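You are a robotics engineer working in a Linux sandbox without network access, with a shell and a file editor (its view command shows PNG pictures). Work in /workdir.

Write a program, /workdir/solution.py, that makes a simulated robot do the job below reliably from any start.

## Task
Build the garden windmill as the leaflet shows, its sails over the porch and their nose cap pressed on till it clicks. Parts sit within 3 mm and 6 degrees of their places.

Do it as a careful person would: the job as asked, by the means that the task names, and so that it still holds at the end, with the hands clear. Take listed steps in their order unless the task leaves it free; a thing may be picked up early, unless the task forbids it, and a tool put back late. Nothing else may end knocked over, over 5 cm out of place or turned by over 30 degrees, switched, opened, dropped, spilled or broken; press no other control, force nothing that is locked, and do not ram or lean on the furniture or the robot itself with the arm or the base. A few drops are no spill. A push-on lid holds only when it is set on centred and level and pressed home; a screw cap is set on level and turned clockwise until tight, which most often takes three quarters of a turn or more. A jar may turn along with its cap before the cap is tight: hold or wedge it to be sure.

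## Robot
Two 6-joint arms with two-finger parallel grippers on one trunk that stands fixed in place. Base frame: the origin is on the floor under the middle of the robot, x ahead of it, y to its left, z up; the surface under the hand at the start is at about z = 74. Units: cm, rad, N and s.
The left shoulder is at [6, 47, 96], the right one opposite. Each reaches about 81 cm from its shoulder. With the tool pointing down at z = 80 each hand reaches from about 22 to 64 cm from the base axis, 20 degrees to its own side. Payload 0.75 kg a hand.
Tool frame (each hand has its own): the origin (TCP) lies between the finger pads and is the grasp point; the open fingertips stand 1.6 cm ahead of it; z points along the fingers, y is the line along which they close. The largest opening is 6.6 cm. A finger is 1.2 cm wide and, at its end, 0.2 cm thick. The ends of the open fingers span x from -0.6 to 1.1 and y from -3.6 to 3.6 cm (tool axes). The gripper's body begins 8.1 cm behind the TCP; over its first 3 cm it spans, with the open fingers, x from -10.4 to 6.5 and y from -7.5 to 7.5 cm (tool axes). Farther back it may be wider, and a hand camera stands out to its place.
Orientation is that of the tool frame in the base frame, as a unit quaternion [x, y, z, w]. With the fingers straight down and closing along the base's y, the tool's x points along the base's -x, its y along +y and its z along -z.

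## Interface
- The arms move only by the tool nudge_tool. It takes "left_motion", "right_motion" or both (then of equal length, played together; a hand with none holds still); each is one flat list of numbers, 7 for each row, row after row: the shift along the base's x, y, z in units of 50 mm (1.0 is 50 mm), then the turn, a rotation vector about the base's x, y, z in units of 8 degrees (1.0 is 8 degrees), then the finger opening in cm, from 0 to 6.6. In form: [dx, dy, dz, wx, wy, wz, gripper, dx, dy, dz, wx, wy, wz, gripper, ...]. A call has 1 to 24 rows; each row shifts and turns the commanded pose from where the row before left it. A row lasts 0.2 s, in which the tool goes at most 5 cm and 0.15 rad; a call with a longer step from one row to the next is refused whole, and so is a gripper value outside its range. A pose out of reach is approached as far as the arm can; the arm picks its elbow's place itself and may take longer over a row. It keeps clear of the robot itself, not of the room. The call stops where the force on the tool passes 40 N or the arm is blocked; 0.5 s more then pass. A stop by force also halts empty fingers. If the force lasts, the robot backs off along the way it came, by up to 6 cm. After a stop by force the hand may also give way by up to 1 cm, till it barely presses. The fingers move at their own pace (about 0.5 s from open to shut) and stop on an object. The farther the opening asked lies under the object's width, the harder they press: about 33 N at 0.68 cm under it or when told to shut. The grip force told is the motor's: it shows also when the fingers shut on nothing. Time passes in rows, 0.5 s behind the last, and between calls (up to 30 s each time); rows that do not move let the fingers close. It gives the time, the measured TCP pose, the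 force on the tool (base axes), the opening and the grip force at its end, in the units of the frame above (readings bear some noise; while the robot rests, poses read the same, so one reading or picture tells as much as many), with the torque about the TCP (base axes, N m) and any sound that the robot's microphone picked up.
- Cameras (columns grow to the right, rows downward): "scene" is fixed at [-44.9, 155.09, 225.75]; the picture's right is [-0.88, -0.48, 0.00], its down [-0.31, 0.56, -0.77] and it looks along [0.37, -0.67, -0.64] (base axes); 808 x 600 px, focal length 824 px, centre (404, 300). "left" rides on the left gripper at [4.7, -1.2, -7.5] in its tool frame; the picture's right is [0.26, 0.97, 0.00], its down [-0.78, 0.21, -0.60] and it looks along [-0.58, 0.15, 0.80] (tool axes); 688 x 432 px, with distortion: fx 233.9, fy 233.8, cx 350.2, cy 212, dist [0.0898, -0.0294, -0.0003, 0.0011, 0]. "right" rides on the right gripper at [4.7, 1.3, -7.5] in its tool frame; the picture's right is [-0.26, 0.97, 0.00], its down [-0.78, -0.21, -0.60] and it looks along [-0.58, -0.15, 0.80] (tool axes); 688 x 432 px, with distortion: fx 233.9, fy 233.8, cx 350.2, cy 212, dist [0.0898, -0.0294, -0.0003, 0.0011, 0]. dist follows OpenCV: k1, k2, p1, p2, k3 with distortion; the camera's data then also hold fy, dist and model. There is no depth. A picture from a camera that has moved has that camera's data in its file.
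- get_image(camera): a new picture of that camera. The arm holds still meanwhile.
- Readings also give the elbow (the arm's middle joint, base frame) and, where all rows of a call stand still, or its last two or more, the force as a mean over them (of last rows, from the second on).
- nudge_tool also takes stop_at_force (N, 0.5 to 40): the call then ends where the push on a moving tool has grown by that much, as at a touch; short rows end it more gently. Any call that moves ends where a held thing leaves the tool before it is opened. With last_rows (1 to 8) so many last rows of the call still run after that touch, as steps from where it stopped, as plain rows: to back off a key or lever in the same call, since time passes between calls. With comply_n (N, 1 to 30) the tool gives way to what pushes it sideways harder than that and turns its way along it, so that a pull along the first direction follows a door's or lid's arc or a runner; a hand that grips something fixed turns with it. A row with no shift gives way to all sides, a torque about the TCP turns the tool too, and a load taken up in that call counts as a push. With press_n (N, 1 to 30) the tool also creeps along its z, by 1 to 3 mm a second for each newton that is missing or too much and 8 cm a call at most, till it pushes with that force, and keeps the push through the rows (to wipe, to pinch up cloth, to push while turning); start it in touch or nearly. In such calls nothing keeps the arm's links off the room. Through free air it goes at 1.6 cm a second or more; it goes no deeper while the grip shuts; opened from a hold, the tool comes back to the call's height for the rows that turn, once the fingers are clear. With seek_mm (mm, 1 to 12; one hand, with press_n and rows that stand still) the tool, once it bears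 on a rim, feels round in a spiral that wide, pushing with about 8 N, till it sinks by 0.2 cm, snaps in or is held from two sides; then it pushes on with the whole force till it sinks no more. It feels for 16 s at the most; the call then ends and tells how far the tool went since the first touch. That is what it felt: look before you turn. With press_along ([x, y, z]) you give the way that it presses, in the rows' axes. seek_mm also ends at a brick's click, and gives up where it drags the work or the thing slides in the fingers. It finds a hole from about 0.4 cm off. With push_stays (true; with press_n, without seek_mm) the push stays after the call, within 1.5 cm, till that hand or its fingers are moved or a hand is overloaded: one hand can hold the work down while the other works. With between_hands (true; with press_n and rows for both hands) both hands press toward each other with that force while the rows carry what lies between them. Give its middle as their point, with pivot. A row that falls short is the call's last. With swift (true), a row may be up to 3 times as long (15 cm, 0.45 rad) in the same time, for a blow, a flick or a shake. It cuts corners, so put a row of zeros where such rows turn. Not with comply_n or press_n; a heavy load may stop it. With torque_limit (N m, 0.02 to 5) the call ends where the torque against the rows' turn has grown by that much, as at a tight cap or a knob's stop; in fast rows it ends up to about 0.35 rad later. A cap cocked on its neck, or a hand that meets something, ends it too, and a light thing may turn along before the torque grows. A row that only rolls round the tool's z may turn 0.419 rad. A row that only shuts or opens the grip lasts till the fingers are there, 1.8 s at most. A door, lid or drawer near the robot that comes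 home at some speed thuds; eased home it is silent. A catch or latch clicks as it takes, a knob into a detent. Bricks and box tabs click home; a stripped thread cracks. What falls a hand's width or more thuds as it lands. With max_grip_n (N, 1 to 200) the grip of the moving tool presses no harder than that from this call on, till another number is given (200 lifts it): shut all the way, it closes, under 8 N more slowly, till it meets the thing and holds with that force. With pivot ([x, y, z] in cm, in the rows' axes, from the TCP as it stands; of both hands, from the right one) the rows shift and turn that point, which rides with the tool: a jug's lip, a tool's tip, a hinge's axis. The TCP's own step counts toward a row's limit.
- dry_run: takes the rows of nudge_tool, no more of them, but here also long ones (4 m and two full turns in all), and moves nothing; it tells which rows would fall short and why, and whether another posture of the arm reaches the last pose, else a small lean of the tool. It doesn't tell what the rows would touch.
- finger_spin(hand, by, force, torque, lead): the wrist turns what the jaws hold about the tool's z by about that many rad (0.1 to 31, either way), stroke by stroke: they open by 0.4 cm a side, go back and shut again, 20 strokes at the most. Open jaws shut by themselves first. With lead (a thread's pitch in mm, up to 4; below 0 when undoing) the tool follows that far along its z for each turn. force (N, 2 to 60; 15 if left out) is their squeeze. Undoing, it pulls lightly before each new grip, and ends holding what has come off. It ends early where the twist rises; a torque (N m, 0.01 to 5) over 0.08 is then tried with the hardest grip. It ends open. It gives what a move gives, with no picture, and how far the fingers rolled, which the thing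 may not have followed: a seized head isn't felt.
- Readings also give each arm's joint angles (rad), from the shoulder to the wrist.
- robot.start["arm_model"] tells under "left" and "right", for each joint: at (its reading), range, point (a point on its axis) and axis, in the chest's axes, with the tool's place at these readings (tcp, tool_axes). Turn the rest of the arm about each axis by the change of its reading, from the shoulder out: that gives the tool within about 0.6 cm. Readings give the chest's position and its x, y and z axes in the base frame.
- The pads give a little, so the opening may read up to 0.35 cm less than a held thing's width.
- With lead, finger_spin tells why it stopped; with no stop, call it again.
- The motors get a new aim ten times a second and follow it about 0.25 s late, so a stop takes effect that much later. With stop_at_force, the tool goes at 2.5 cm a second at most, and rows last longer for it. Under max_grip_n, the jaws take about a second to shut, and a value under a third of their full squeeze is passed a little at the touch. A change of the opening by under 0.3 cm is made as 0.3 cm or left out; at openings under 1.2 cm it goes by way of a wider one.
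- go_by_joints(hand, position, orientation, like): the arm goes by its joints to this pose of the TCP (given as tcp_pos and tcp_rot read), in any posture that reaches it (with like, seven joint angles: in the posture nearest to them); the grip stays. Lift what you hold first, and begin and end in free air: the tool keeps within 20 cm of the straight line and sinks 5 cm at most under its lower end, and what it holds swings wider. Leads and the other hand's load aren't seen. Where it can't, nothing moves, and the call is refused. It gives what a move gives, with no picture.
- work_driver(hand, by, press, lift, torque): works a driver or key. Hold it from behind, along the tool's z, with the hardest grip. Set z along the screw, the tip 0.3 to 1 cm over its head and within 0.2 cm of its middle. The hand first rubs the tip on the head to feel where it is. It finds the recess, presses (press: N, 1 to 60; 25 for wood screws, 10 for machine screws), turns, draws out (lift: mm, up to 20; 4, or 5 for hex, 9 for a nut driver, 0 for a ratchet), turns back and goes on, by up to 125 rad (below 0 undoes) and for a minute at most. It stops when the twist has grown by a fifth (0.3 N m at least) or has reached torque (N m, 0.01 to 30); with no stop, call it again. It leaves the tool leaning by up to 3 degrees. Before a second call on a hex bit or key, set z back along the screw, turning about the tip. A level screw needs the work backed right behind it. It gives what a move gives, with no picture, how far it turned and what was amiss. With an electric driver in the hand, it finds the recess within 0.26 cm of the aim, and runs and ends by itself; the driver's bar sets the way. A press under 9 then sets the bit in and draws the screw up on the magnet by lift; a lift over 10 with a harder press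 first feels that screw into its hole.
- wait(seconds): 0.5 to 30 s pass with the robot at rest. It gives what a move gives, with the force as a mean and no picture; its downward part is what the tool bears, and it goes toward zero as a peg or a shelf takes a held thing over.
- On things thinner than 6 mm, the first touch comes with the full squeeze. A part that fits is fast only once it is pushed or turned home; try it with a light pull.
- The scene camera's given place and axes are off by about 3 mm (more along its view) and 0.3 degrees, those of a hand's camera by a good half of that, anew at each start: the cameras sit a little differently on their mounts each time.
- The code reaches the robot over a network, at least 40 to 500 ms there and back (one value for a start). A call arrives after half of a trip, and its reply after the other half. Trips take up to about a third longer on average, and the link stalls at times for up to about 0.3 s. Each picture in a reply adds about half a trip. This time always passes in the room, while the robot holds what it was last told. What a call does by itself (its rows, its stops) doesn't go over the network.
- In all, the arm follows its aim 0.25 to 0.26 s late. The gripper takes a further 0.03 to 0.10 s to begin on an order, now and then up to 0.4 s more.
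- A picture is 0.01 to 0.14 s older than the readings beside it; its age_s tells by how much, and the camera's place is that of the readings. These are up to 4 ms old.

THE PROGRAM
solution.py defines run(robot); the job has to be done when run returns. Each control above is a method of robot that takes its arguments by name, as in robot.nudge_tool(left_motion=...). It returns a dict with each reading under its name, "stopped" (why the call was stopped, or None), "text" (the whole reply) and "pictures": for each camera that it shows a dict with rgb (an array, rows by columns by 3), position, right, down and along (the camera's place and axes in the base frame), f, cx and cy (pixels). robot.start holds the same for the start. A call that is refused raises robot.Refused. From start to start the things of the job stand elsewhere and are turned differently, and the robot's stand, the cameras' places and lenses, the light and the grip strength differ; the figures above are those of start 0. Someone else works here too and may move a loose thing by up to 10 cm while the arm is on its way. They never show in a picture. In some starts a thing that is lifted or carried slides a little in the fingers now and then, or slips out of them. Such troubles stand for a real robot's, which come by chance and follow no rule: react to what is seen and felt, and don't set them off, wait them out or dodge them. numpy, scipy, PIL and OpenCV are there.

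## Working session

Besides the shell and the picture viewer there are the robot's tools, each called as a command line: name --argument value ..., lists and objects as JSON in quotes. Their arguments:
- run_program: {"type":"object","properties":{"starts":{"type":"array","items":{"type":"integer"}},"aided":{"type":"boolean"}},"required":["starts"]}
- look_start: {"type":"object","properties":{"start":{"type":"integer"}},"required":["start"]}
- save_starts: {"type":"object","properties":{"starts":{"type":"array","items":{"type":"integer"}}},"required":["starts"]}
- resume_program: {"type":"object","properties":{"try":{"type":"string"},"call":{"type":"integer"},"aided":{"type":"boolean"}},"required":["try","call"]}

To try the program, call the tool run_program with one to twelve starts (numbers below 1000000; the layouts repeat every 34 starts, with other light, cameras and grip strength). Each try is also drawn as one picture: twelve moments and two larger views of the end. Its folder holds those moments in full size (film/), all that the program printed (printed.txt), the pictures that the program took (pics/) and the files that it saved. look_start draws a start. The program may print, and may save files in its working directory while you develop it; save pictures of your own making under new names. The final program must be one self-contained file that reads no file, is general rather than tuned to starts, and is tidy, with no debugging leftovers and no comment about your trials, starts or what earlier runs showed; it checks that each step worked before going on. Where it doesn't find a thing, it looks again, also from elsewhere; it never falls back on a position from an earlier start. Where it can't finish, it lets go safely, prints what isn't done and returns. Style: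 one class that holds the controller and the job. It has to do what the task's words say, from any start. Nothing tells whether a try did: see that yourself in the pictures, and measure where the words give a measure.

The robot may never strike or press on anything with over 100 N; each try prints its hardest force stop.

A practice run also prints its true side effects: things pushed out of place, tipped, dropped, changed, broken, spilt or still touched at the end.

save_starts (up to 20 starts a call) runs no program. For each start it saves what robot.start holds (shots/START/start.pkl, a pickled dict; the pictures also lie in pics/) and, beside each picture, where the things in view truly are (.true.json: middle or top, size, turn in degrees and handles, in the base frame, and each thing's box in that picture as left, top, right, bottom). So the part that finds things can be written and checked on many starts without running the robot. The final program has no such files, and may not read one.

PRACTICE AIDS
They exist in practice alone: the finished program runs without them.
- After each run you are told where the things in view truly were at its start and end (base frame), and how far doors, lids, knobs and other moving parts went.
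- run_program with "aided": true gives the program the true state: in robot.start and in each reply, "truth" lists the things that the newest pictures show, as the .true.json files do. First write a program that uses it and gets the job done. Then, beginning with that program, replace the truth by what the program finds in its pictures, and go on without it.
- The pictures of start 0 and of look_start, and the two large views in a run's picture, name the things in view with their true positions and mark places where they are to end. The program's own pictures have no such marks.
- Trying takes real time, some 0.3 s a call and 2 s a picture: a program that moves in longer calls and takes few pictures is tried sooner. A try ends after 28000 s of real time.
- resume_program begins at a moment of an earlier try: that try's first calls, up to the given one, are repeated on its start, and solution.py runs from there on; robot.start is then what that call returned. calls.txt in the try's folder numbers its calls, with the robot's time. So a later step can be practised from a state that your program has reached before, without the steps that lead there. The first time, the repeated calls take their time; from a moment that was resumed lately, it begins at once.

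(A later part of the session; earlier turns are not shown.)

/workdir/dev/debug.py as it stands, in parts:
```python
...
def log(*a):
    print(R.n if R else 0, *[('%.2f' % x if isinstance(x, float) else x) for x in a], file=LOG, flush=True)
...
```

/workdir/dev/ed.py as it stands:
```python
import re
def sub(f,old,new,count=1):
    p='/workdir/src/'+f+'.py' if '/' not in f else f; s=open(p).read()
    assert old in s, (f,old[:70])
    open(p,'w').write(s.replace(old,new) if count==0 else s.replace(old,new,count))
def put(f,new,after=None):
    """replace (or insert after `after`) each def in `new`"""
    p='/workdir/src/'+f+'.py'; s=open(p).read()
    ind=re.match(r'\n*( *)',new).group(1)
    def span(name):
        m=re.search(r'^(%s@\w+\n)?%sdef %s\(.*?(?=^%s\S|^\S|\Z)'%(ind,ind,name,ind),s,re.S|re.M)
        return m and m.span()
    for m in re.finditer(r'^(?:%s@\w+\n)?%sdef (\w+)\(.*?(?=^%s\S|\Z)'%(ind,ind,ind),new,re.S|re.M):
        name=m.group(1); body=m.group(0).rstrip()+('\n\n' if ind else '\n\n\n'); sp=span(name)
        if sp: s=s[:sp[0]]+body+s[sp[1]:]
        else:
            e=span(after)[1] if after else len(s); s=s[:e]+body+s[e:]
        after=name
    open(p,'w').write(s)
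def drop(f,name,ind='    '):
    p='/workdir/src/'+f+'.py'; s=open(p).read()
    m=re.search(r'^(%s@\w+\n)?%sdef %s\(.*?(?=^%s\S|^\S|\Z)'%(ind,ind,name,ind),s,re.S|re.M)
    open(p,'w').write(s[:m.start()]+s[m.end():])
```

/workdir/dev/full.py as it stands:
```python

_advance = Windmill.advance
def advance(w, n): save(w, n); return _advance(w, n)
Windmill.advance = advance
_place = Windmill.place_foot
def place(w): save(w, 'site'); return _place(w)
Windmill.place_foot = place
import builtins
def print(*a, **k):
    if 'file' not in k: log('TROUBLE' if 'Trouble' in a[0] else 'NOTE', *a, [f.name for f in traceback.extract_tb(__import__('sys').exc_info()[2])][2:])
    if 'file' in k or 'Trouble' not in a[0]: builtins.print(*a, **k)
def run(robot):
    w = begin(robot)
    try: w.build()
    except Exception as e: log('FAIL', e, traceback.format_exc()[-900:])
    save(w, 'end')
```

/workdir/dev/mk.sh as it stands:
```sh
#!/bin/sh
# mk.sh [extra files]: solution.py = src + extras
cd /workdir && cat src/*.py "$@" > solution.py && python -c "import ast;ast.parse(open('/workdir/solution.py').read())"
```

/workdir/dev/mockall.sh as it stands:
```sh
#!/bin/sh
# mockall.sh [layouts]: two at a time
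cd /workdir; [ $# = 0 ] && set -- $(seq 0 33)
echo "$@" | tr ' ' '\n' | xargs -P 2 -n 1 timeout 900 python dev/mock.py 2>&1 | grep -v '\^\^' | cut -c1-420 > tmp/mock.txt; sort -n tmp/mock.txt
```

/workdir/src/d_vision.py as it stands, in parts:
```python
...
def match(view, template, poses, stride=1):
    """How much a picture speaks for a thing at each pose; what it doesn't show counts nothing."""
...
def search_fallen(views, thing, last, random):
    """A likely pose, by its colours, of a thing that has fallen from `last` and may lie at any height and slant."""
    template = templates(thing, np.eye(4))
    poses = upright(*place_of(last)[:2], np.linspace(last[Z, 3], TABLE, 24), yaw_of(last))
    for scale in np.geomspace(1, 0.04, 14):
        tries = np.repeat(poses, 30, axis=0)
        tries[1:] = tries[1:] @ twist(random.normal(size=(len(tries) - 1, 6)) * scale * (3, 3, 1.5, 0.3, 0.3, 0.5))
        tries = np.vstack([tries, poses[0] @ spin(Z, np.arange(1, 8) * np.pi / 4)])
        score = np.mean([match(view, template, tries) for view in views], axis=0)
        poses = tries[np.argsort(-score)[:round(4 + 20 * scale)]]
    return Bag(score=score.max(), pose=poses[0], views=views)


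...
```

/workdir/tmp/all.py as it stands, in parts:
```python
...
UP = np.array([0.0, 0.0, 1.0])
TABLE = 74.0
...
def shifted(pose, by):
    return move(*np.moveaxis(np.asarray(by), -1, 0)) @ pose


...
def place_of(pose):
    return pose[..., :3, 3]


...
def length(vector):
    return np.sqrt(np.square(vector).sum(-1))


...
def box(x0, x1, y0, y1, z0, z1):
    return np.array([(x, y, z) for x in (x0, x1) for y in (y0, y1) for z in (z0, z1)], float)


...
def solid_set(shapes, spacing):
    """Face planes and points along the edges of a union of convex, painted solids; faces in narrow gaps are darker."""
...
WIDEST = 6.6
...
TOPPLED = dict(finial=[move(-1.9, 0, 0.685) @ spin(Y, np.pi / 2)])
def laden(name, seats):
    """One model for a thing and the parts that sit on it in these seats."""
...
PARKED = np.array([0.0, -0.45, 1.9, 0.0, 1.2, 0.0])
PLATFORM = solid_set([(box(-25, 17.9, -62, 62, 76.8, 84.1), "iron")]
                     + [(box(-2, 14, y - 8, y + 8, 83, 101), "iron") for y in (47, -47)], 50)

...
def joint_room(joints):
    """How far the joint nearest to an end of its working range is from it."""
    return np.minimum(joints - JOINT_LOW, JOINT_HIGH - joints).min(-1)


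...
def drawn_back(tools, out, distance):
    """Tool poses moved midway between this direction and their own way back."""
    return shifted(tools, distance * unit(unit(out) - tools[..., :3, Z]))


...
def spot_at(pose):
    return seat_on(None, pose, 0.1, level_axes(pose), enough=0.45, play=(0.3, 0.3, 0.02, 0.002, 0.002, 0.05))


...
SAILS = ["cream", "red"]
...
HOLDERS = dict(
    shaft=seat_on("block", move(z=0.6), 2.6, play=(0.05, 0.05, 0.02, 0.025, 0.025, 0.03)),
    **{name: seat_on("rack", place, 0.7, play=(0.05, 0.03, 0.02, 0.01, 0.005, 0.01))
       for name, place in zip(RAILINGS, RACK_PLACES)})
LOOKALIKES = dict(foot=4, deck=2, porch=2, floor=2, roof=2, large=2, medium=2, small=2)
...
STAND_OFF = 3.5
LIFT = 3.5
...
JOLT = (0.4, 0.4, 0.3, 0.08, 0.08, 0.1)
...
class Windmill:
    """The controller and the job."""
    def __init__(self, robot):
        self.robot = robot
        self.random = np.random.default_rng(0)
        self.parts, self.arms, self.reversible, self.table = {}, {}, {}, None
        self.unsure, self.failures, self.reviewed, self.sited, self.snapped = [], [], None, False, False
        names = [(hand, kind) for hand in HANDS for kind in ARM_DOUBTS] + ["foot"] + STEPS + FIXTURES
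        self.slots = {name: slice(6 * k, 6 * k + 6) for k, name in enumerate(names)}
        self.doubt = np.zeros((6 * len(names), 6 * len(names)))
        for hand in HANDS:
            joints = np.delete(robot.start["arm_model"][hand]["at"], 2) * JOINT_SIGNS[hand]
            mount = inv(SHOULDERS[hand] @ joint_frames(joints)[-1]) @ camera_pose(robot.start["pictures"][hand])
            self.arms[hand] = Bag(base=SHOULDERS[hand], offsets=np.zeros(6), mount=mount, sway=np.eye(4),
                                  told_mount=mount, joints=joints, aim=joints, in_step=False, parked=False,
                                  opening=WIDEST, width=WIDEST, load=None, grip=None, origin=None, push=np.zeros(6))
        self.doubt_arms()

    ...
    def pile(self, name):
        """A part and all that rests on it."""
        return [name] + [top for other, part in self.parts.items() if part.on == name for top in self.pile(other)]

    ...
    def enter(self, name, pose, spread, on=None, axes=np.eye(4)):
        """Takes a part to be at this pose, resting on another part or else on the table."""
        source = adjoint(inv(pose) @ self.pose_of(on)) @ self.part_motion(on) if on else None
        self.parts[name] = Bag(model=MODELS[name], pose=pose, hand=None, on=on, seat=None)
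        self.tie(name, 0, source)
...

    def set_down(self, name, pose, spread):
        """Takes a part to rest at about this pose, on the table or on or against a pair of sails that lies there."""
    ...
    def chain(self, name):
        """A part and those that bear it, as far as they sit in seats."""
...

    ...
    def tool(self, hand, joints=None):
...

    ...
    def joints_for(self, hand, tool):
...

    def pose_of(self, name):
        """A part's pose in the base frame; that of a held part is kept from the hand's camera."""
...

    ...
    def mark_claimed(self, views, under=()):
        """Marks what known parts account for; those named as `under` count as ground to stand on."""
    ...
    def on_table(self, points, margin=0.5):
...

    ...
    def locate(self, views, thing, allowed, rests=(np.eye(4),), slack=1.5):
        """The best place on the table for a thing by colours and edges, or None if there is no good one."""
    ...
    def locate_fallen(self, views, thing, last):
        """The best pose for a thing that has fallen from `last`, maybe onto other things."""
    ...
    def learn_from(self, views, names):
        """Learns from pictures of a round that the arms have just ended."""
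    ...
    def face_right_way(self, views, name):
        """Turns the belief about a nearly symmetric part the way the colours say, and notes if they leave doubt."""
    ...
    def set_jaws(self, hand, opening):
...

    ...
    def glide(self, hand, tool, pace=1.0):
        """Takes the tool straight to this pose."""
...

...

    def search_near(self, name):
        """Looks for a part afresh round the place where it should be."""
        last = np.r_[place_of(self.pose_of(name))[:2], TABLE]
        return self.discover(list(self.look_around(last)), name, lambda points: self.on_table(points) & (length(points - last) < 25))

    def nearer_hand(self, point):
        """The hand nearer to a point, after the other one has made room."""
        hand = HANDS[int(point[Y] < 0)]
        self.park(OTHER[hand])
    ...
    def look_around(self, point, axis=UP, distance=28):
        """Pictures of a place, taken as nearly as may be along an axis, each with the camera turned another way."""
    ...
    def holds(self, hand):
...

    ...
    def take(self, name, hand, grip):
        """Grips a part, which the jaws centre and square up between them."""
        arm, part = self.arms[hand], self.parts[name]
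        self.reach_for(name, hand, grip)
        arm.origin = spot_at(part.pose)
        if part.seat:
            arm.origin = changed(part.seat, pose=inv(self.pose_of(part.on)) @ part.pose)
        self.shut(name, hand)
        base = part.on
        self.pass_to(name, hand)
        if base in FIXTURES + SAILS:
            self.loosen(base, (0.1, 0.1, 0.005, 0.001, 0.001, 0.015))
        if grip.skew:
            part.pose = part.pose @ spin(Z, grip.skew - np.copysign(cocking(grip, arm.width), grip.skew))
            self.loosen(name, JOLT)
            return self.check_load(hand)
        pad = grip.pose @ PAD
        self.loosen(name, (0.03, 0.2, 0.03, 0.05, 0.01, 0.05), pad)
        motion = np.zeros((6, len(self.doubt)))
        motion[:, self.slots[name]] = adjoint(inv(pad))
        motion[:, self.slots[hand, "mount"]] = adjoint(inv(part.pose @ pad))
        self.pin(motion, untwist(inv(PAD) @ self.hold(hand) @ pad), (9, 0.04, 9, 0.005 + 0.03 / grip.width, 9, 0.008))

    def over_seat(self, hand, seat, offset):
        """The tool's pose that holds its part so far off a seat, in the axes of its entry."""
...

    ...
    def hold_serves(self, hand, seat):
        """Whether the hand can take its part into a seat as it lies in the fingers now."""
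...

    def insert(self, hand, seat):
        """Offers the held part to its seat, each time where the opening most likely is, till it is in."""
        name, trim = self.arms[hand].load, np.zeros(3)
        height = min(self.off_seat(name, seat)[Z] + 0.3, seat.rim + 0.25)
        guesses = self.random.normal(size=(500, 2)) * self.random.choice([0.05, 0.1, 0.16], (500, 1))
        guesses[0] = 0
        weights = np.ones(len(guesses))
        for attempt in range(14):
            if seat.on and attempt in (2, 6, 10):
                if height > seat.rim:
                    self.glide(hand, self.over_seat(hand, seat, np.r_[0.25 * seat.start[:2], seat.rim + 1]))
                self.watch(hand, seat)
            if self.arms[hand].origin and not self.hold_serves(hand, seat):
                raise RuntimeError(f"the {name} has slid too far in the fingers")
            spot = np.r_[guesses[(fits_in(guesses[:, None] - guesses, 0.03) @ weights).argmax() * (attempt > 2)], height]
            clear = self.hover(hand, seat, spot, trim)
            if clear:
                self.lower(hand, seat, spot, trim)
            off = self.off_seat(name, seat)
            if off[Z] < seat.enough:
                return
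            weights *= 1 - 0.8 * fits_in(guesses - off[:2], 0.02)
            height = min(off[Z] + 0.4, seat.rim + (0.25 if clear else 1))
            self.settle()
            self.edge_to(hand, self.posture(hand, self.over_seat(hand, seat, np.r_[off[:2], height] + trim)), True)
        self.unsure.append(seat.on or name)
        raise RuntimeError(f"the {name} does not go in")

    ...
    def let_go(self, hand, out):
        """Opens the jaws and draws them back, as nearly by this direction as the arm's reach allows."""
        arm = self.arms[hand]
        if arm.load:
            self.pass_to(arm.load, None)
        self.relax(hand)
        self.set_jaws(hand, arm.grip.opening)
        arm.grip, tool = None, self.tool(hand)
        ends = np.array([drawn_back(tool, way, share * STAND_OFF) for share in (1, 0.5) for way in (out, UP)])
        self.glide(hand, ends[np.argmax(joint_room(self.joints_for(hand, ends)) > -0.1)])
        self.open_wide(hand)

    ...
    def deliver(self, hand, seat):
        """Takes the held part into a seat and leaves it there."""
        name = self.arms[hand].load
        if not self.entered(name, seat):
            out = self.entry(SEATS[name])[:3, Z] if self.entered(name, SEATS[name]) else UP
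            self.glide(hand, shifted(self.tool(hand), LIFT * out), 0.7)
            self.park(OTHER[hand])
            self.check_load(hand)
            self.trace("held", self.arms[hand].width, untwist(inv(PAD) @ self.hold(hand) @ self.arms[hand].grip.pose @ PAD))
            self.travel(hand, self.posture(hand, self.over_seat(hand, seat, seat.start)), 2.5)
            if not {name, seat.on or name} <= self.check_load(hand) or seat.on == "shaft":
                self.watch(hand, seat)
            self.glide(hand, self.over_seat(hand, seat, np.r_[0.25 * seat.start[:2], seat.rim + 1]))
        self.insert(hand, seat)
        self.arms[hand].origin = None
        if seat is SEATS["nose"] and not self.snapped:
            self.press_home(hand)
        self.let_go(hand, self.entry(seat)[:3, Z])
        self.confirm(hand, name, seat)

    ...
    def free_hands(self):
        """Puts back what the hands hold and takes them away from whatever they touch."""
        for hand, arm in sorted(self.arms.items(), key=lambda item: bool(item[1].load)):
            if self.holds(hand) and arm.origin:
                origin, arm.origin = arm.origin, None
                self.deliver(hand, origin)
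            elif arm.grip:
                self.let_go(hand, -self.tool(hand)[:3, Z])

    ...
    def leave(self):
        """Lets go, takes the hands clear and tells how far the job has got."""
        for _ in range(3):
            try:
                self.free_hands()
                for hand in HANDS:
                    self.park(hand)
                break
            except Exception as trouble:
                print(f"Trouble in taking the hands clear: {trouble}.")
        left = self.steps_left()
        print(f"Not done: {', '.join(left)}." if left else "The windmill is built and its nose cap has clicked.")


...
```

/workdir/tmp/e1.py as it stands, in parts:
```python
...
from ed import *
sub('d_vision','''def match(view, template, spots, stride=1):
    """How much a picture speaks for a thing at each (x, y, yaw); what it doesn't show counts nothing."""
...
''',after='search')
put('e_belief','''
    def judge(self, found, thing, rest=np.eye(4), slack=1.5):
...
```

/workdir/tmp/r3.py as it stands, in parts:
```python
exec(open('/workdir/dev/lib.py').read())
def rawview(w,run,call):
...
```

View /workdir/tmp/a.png

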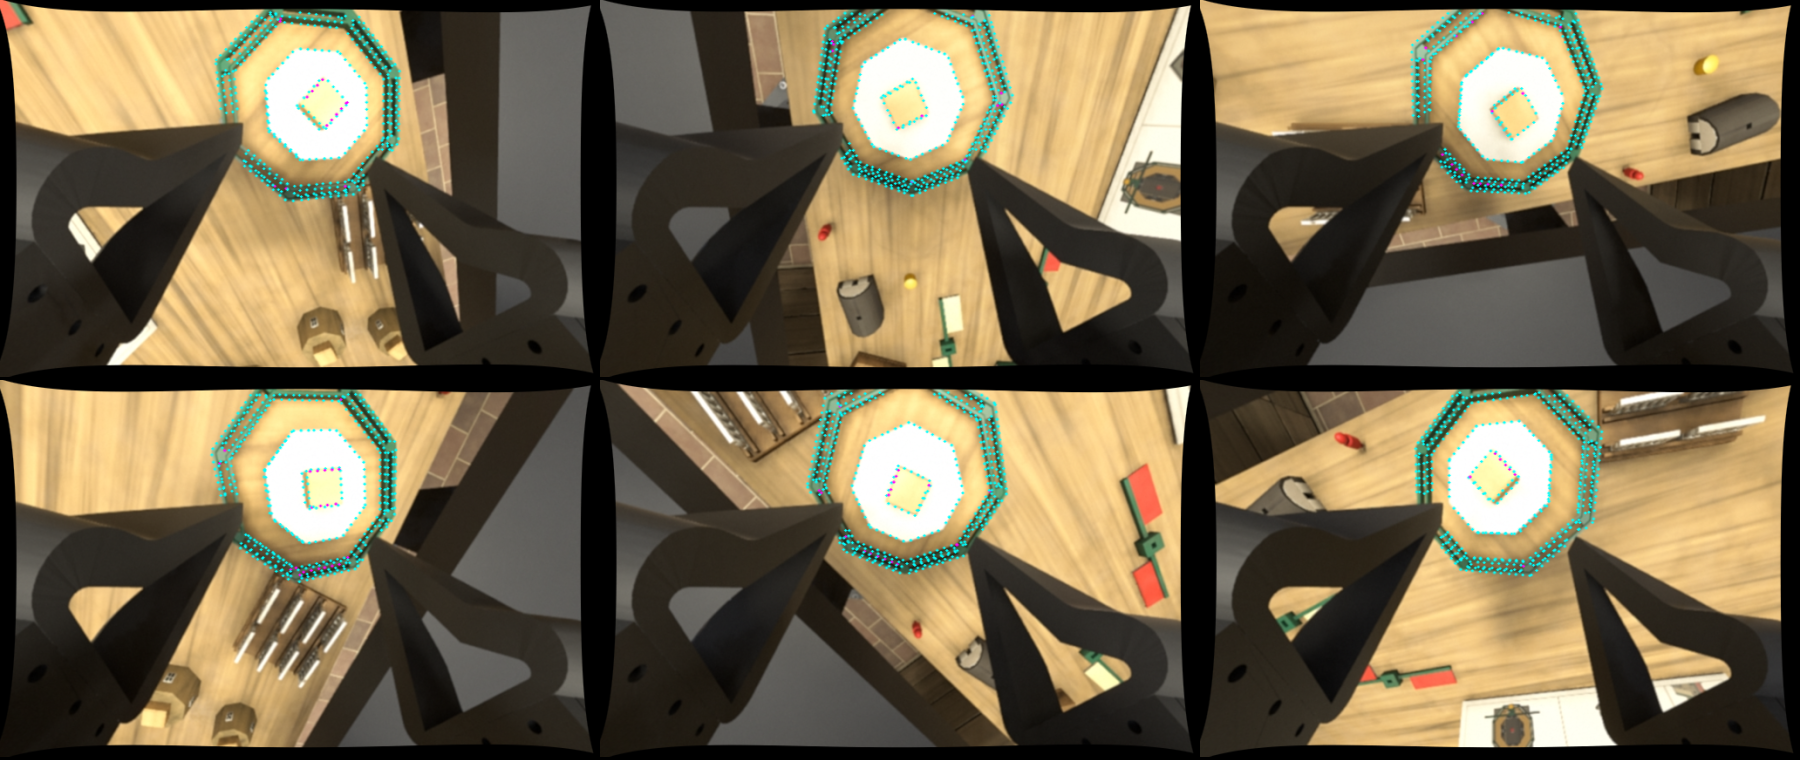

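```bash
cd /workdir && cat > tmp/e2.py <<'EOF'
import sys; sys.path.insert(0,'/workdir/dev')
from ed import *
sub('d_vision','''        score = np.mean([match(view, template, tries) for view in views], axis=0)
''','''        score = np.mean([match(view, template, tries) for view in views], axis=0)
        score -= 0.005 * np.maximum(length(place_of(tries - last)[:, :2]) - 6, 0)
''')
put('e_belief','''
    def discover(self, views, name, allowed, fallen=False):
        """Looks for a thing in the pictures and enters it anew, with whatever sits on it."""
        seats = {other: seat for other, seat in HOLDERS.items() if seat.on == name}
        known = dict(self.parts)
        if name in known:
            seats = {other: known[other].seat for other in self.pile(name)[1:] if self.chain(other)[-1] == name}
        self.parts = {other: part for other, part in known.items() if other not in (name, *seats)}
        self.mark_claimed(views, under=SAILS if name in ("finial", "nose") else ())
        thing = laden(name, seats)
        found = self.locate(views, thing, allowed, [np.eye(4), *TOPPLED.get(name, [])], 6 if name == "leaflet" else 1.5)
        perched = fallen and self.locate_fallen(views, thing, known[name].pose)
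        self.parts = known
        if perched and perched.merit > 0.08 + (found.merit if found else 0.3):
            found = perched
            self.enter(name, found.pose, np.multiply(JOLT, 0.4))
        elif found:
            self.set_down(name, found.pose, 3 if name == "leaflet" else 0.3)
        else:
            return None
        if name in LOOKALIKES and not seats:
            self.face_right_way(found.views, name)
        for other, seat in seats.items():
            self.seat(other, seat)
        self.learn_from(found.views, [name, *seats])
        return found
''')
put('h_job','''
    def search_near(self, name):
        """Looks for a part afresh round the place where it should be; one that was aloft may lie on other things."""
        x, y, z = place_of(self.pose_of(name))
        last = np.array([x, y, TABLE])
        return self.discover(list(self.look_around(last)), name,
                             lambda points: self.on_table(points) & (length(points - last) < 25), z > TABLE + 1.3)
''')
sub('c_arm','''PLATFORM = solid_set([(box(-25, 17.9, -62, 62, 76.8, 84.1), "iron")]
''','''PLATFORM = solid_set([(box(-25, 17.9, -62, 62, 76.8, 84.1), "iron"), (box(-99, -8, -30, 30, 84, 199), "iron")]
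''')
put('f_motion','''
    def back_off(self, hand, ends, pace=1.0):
        """Takes the tool straight to the first of these poses that is within reach, if any."""
        usable = joint_room(self.joints_for(hand, np.array(ends))) > -0.09
        if usable.any():
            self.glide(hand, ends[usable.argmax()], pace)
''',after='glide')
sub('h_job','''        ends = np.array([drawn_back(tool, way, share * STAND_OFF) for share in (1, 0.5) for way in (out, UP)])
        self.glide(hand, ends[np.argmax(joint_room(self.joints_for(hand, ends)) > -0.1)])
''','''        self.back_off(hand, [drawn_back(tool, way, share * STAND_OFF) for share in (1, 0.5) for way in (out, UP)])
''')
sub('h_job','''            self.glide(hand, shifted(self.tool(hand), LIFT * out), 0.7)
''','''            self.back_off(hand, [shifted(self.tool(hand), share * LIFT * out) for share in (1, 0.5)], 0.7)
''')
sub('h_job','''            if self.arms[hand].origin and not self.hold_serves(hand, seat):''','''            if seat is not self.arms[hand].origin and not self.hold_serves(hand, seat):''')
sub('h_job','''        arm.origin = spot_at(part.pose)
''','''        arm.origin, arm.tries = spot_at(part.pose), 3
''')
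sub('h_job','''        self.arms[hand].origin = None
''','''        self.arms[hand].tries = 0
''')
sub('h_job','''            if self.holds(hand) and arm.origin:
                origin, arm.origin = arm.origin, None
                self.deliver(hand, origin)
''','''            if self.holds(hand) and arm.tries:
                arm.tries -= 1
                self.deliver(hand, arm.origin)
''')
sub('e_belief','''load=None, grip=None, origin=None, push=np.zeros(6))''','''load=None, grip=None, origin=None, tries=0,
                                  push=np.zeros(6))''')
sub('h_job','''        for _ in range(3):
            try:
                self.free_hands()''','''        for _ in range(6):
            try:
                self.free_hands()''')
EOF
python tmp/e2.py; grep -n "origin" src/*.py dev/mock.py; cat dev/mock.py
```

```text
src/e_belief.py:83:                                  opening=WIDEST, width=WIDEST, load=None, grip=None, origin=None, tries=0,
src/h_job.py:157:        arm.origin, arm.tries = spot_at(part.pose), 3
src/h_job.py:159:            arm.origin = changed(part.seat, pose=inv(self.pose_of(part.on)) @ part.pose)
src/h_job.py:249:            if seat is not self.arms[hand].origin and not self.hold_serves(hand, seat):
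src/h_job.py:486:                self.deliver(hand, arm.origin)
"""mock.py LAYOUT... : runs solution.py's run() on a kinematic stand-in, no vision, no physics"""
import os; os.environ.setdefault('OPENBLAS_NUM_THREADS','1')
import sys,pickle,glob,time
L=pickle.load(open('/workdir/tmp/layouts.pkl','rb'))
def go(s):
    d='/workdir/runs/mock_start%d'%s; os.makedirs(d,exist_ok=True); os.chdir(d)
    for f in glob.glob('*'): os.remove(f)
    G={}; exec(compile(open('/workdir/solution.py').read(),'/workdir/solution.py','exec'),G); globals().update({k:v for k,v in G.items() if k not in('L','go','print')})
    W=G['Windmill']; start=pickle.load(open(f'/workdir/shots/{s}/start.pkl','rb')); box=Bag(grip=None,n=0,seat=None)
    class Robot:
        class Refused(Exception): pass
        def __init__(r):
            r.start=start; r.q={h:np.delete(start['arm_model'][h]['at'],2)*JOINT_SIGNS[h] for h in HANDS}; r.aim=dict(r.q); r.w=dict.fromkeys(HANDS,6.6)
        def to(r,h,aim):
            r.aim[h]=aim
            for _ in range(4): q=r.q[h]; r.q[h]=np.clip(q,aim-(box.w.aims(h,q,1)-q),aim-(box.w.aims(h,q,-1)-q))
        def reply(r):
            box.n+=1; o=dict(stopped=None,text='click' if length(box.w.arms['left'].push[:3])>15 else 'time')
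            for h in HANDS: o.update({h+'_joint angles':np.insert(r.q[h]*JOINT_SIGNS[h],2,0),h+'_tcp_pos':place_of(SHOULDERS[h]@joint_frames(r.q[h])[-1]),h+'_grip_width':r.w[h],h+'_wrist_force':[0]*3,h+'_moment':[0]*3})
            return o
        def nudge_tool(r,**k):
            for h in HANDS:
                rows=np.reshape(k.get(h+'_motion',[]),(-1,7)); assert len(rows)<=24
                for row in rows:
                    assert length(row[:3])<=1 and length(row[3:6])*8*DEG<=.15 and 0<=row[6]<=6.6,row
                    p=joint_frames(r.aim[h])[-1]; p[:3,3]+=row[:3]*5; p[:3,:3]=Rotation.from_rotvec(row[3:6]*8*DEG).as_matrix()@p[:3,:3]
                    r.to(h,solve_joints(p)); r.w[h]=row[6] or (r.w[h] if box.w.arms[h].load else box.grip.width-.1)
            return r.reply()
        def go_by_joints(r,hand,like,**k):
            q0=r.q[hand]; r.to(hand,np.delete(like,2)*JOINT_SIGNS[hand]); w=box.w
            if box.seat:
                z0,z1=[(inv(w.entry(box.seat))@w.tool(hand,q)@w.hold(hand)@box.seat.lead)[Z,3] for q in (q0,r.q[hand])]
                if z1<0: r.q[hand]=q0+(r.q[hand]-q0)*max(z0,0)/(max(z0,0)-z1)
            return r.reply()
        def wait(r,**k): return r.reply()
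    def take_stock(w):
        box.w=w; P,w.table=L[s]
        for n,(p,on) in P.items(): w.enter(n,p,[.05]*3+[.005]*3); w.parts[n].on=on
        if 'nose' not in P: w.enter('nose',upright(30,-30,TABLE,0),[.05]*6)
        for n in RAILINGS+['shaft']: w.parts[n].seat=HOLDERS[n]
        for h in HANDS: w.arms[h].view=develop(start['pictures'][h]); w.arms[h].view.hand=h
    def look(w,hand,**k): box.n+=1; G['R'].n+=1; return Bag(found=list(w.parts),fits={},pose=w.camera(hand))
    reach=W.reach_for
    def reach_for(w,name,hand,grip,*a): box.grip=grip; return reach(w,name,hand,grip,*a)
    low=W.lower
    def lower(w,hand,seat,*a):
        box.seat=seat
        try: return low(w,hand,seat,*a)
        finally: box.seat=None
    W.lower=lower
    W.take_stock,W.look,W.reach_for=take_stock,look,reach_for
    import io,contextlib
    t=time.time()
    with contextlib.redirect_stdout(io.StringIO()): G['run'](Robot())
    pass; text=open('log.txt').read()
    print(s,'calls',box.n,'%.0fs'%(time.time()-t),'carries',text.count(' plan '),'slides',text.count(' slide '),'missing',[n for n in STEPS if not box.w.mounted(n)][-4:],[l[:170] for l in text.split('\n') if 'FAIL' in l or 'TROUBLE' in l or 'Error' in l][:2],text.count('TROUBLE'),flush=True)
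for s in sys.argv[1:]: go(int(s))
```

```bash
cd /workdir && cat > dev/drops.py <<'EOF'
DR = np.random.default_rng(); PLAN = {n: DR.choice(['hover', 'above', 'way'], p=[.45, .3, .25]) for n in ['deck', 'large', 'medium', 'small', 'floor', 'roof', 'cream', 'red'] if DR.random() < 0.33}
def spill(w, hand, when):
    a = w.arms[hand]
    if a.load and PLAN.get(a.load) == when:
        del PLAN[a.load]; log('DROP', a.load, when, place_of(w.pose_of(a.load)), w.pose_of(a.load)[Z, Z])
        try: w.set_jaws(hand, min(a.width + 1.0, WIDEST))
        finally: a.width = 0
        raise RuntimeError('forced drop')
_hover, _follow = Windmill.hover, Windmill.follow
def hover(w, hand, seat, *a):
    if seat.on and not seat.yields: spill(w, hand, 'above')
    if seat.on and PLAN.get(w.arms[hand].load) == 'hover' and not seat.yields:
        w.glide(hand, w.over_seat(hand, seat, np.r_[DR.normal(size=2) * 0.2, seat.rim + 0.4])); spill(w, hand, 'hover')
    return _hover(w, hand, seat, *a)
def follow(w, hand, postures, pace):
    n = w.arms[hand].load
    if pace == 2.5 and n in PLAN and (PLAN[n] == 'way' or n in SAILS):
        PLAN[n] = 'way'; _follow(w, hand, postures[:max(2, int(len(postures) * DR.uniform(0.15, 0.8)))], pace); spill(w, hand, 'way')
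    return _follow(w, hand, postures, pace)
Windmill.hover, Windmill.follow = hover, follow
PATIENCE = 5
EOF
dev/mk.sh dev/debug.py dev/full.py && dev/mockall.sh 19 7 && dev/mk.sh dev/debug.py dev/drops.py dev/full.py && cp -r src tmp/src048
```

```text
7 calls 802 53s carries 21 slides 1 missing [] [] 0
19 calls 886 72s carries 22 slides 3 missing [] [] 0
```

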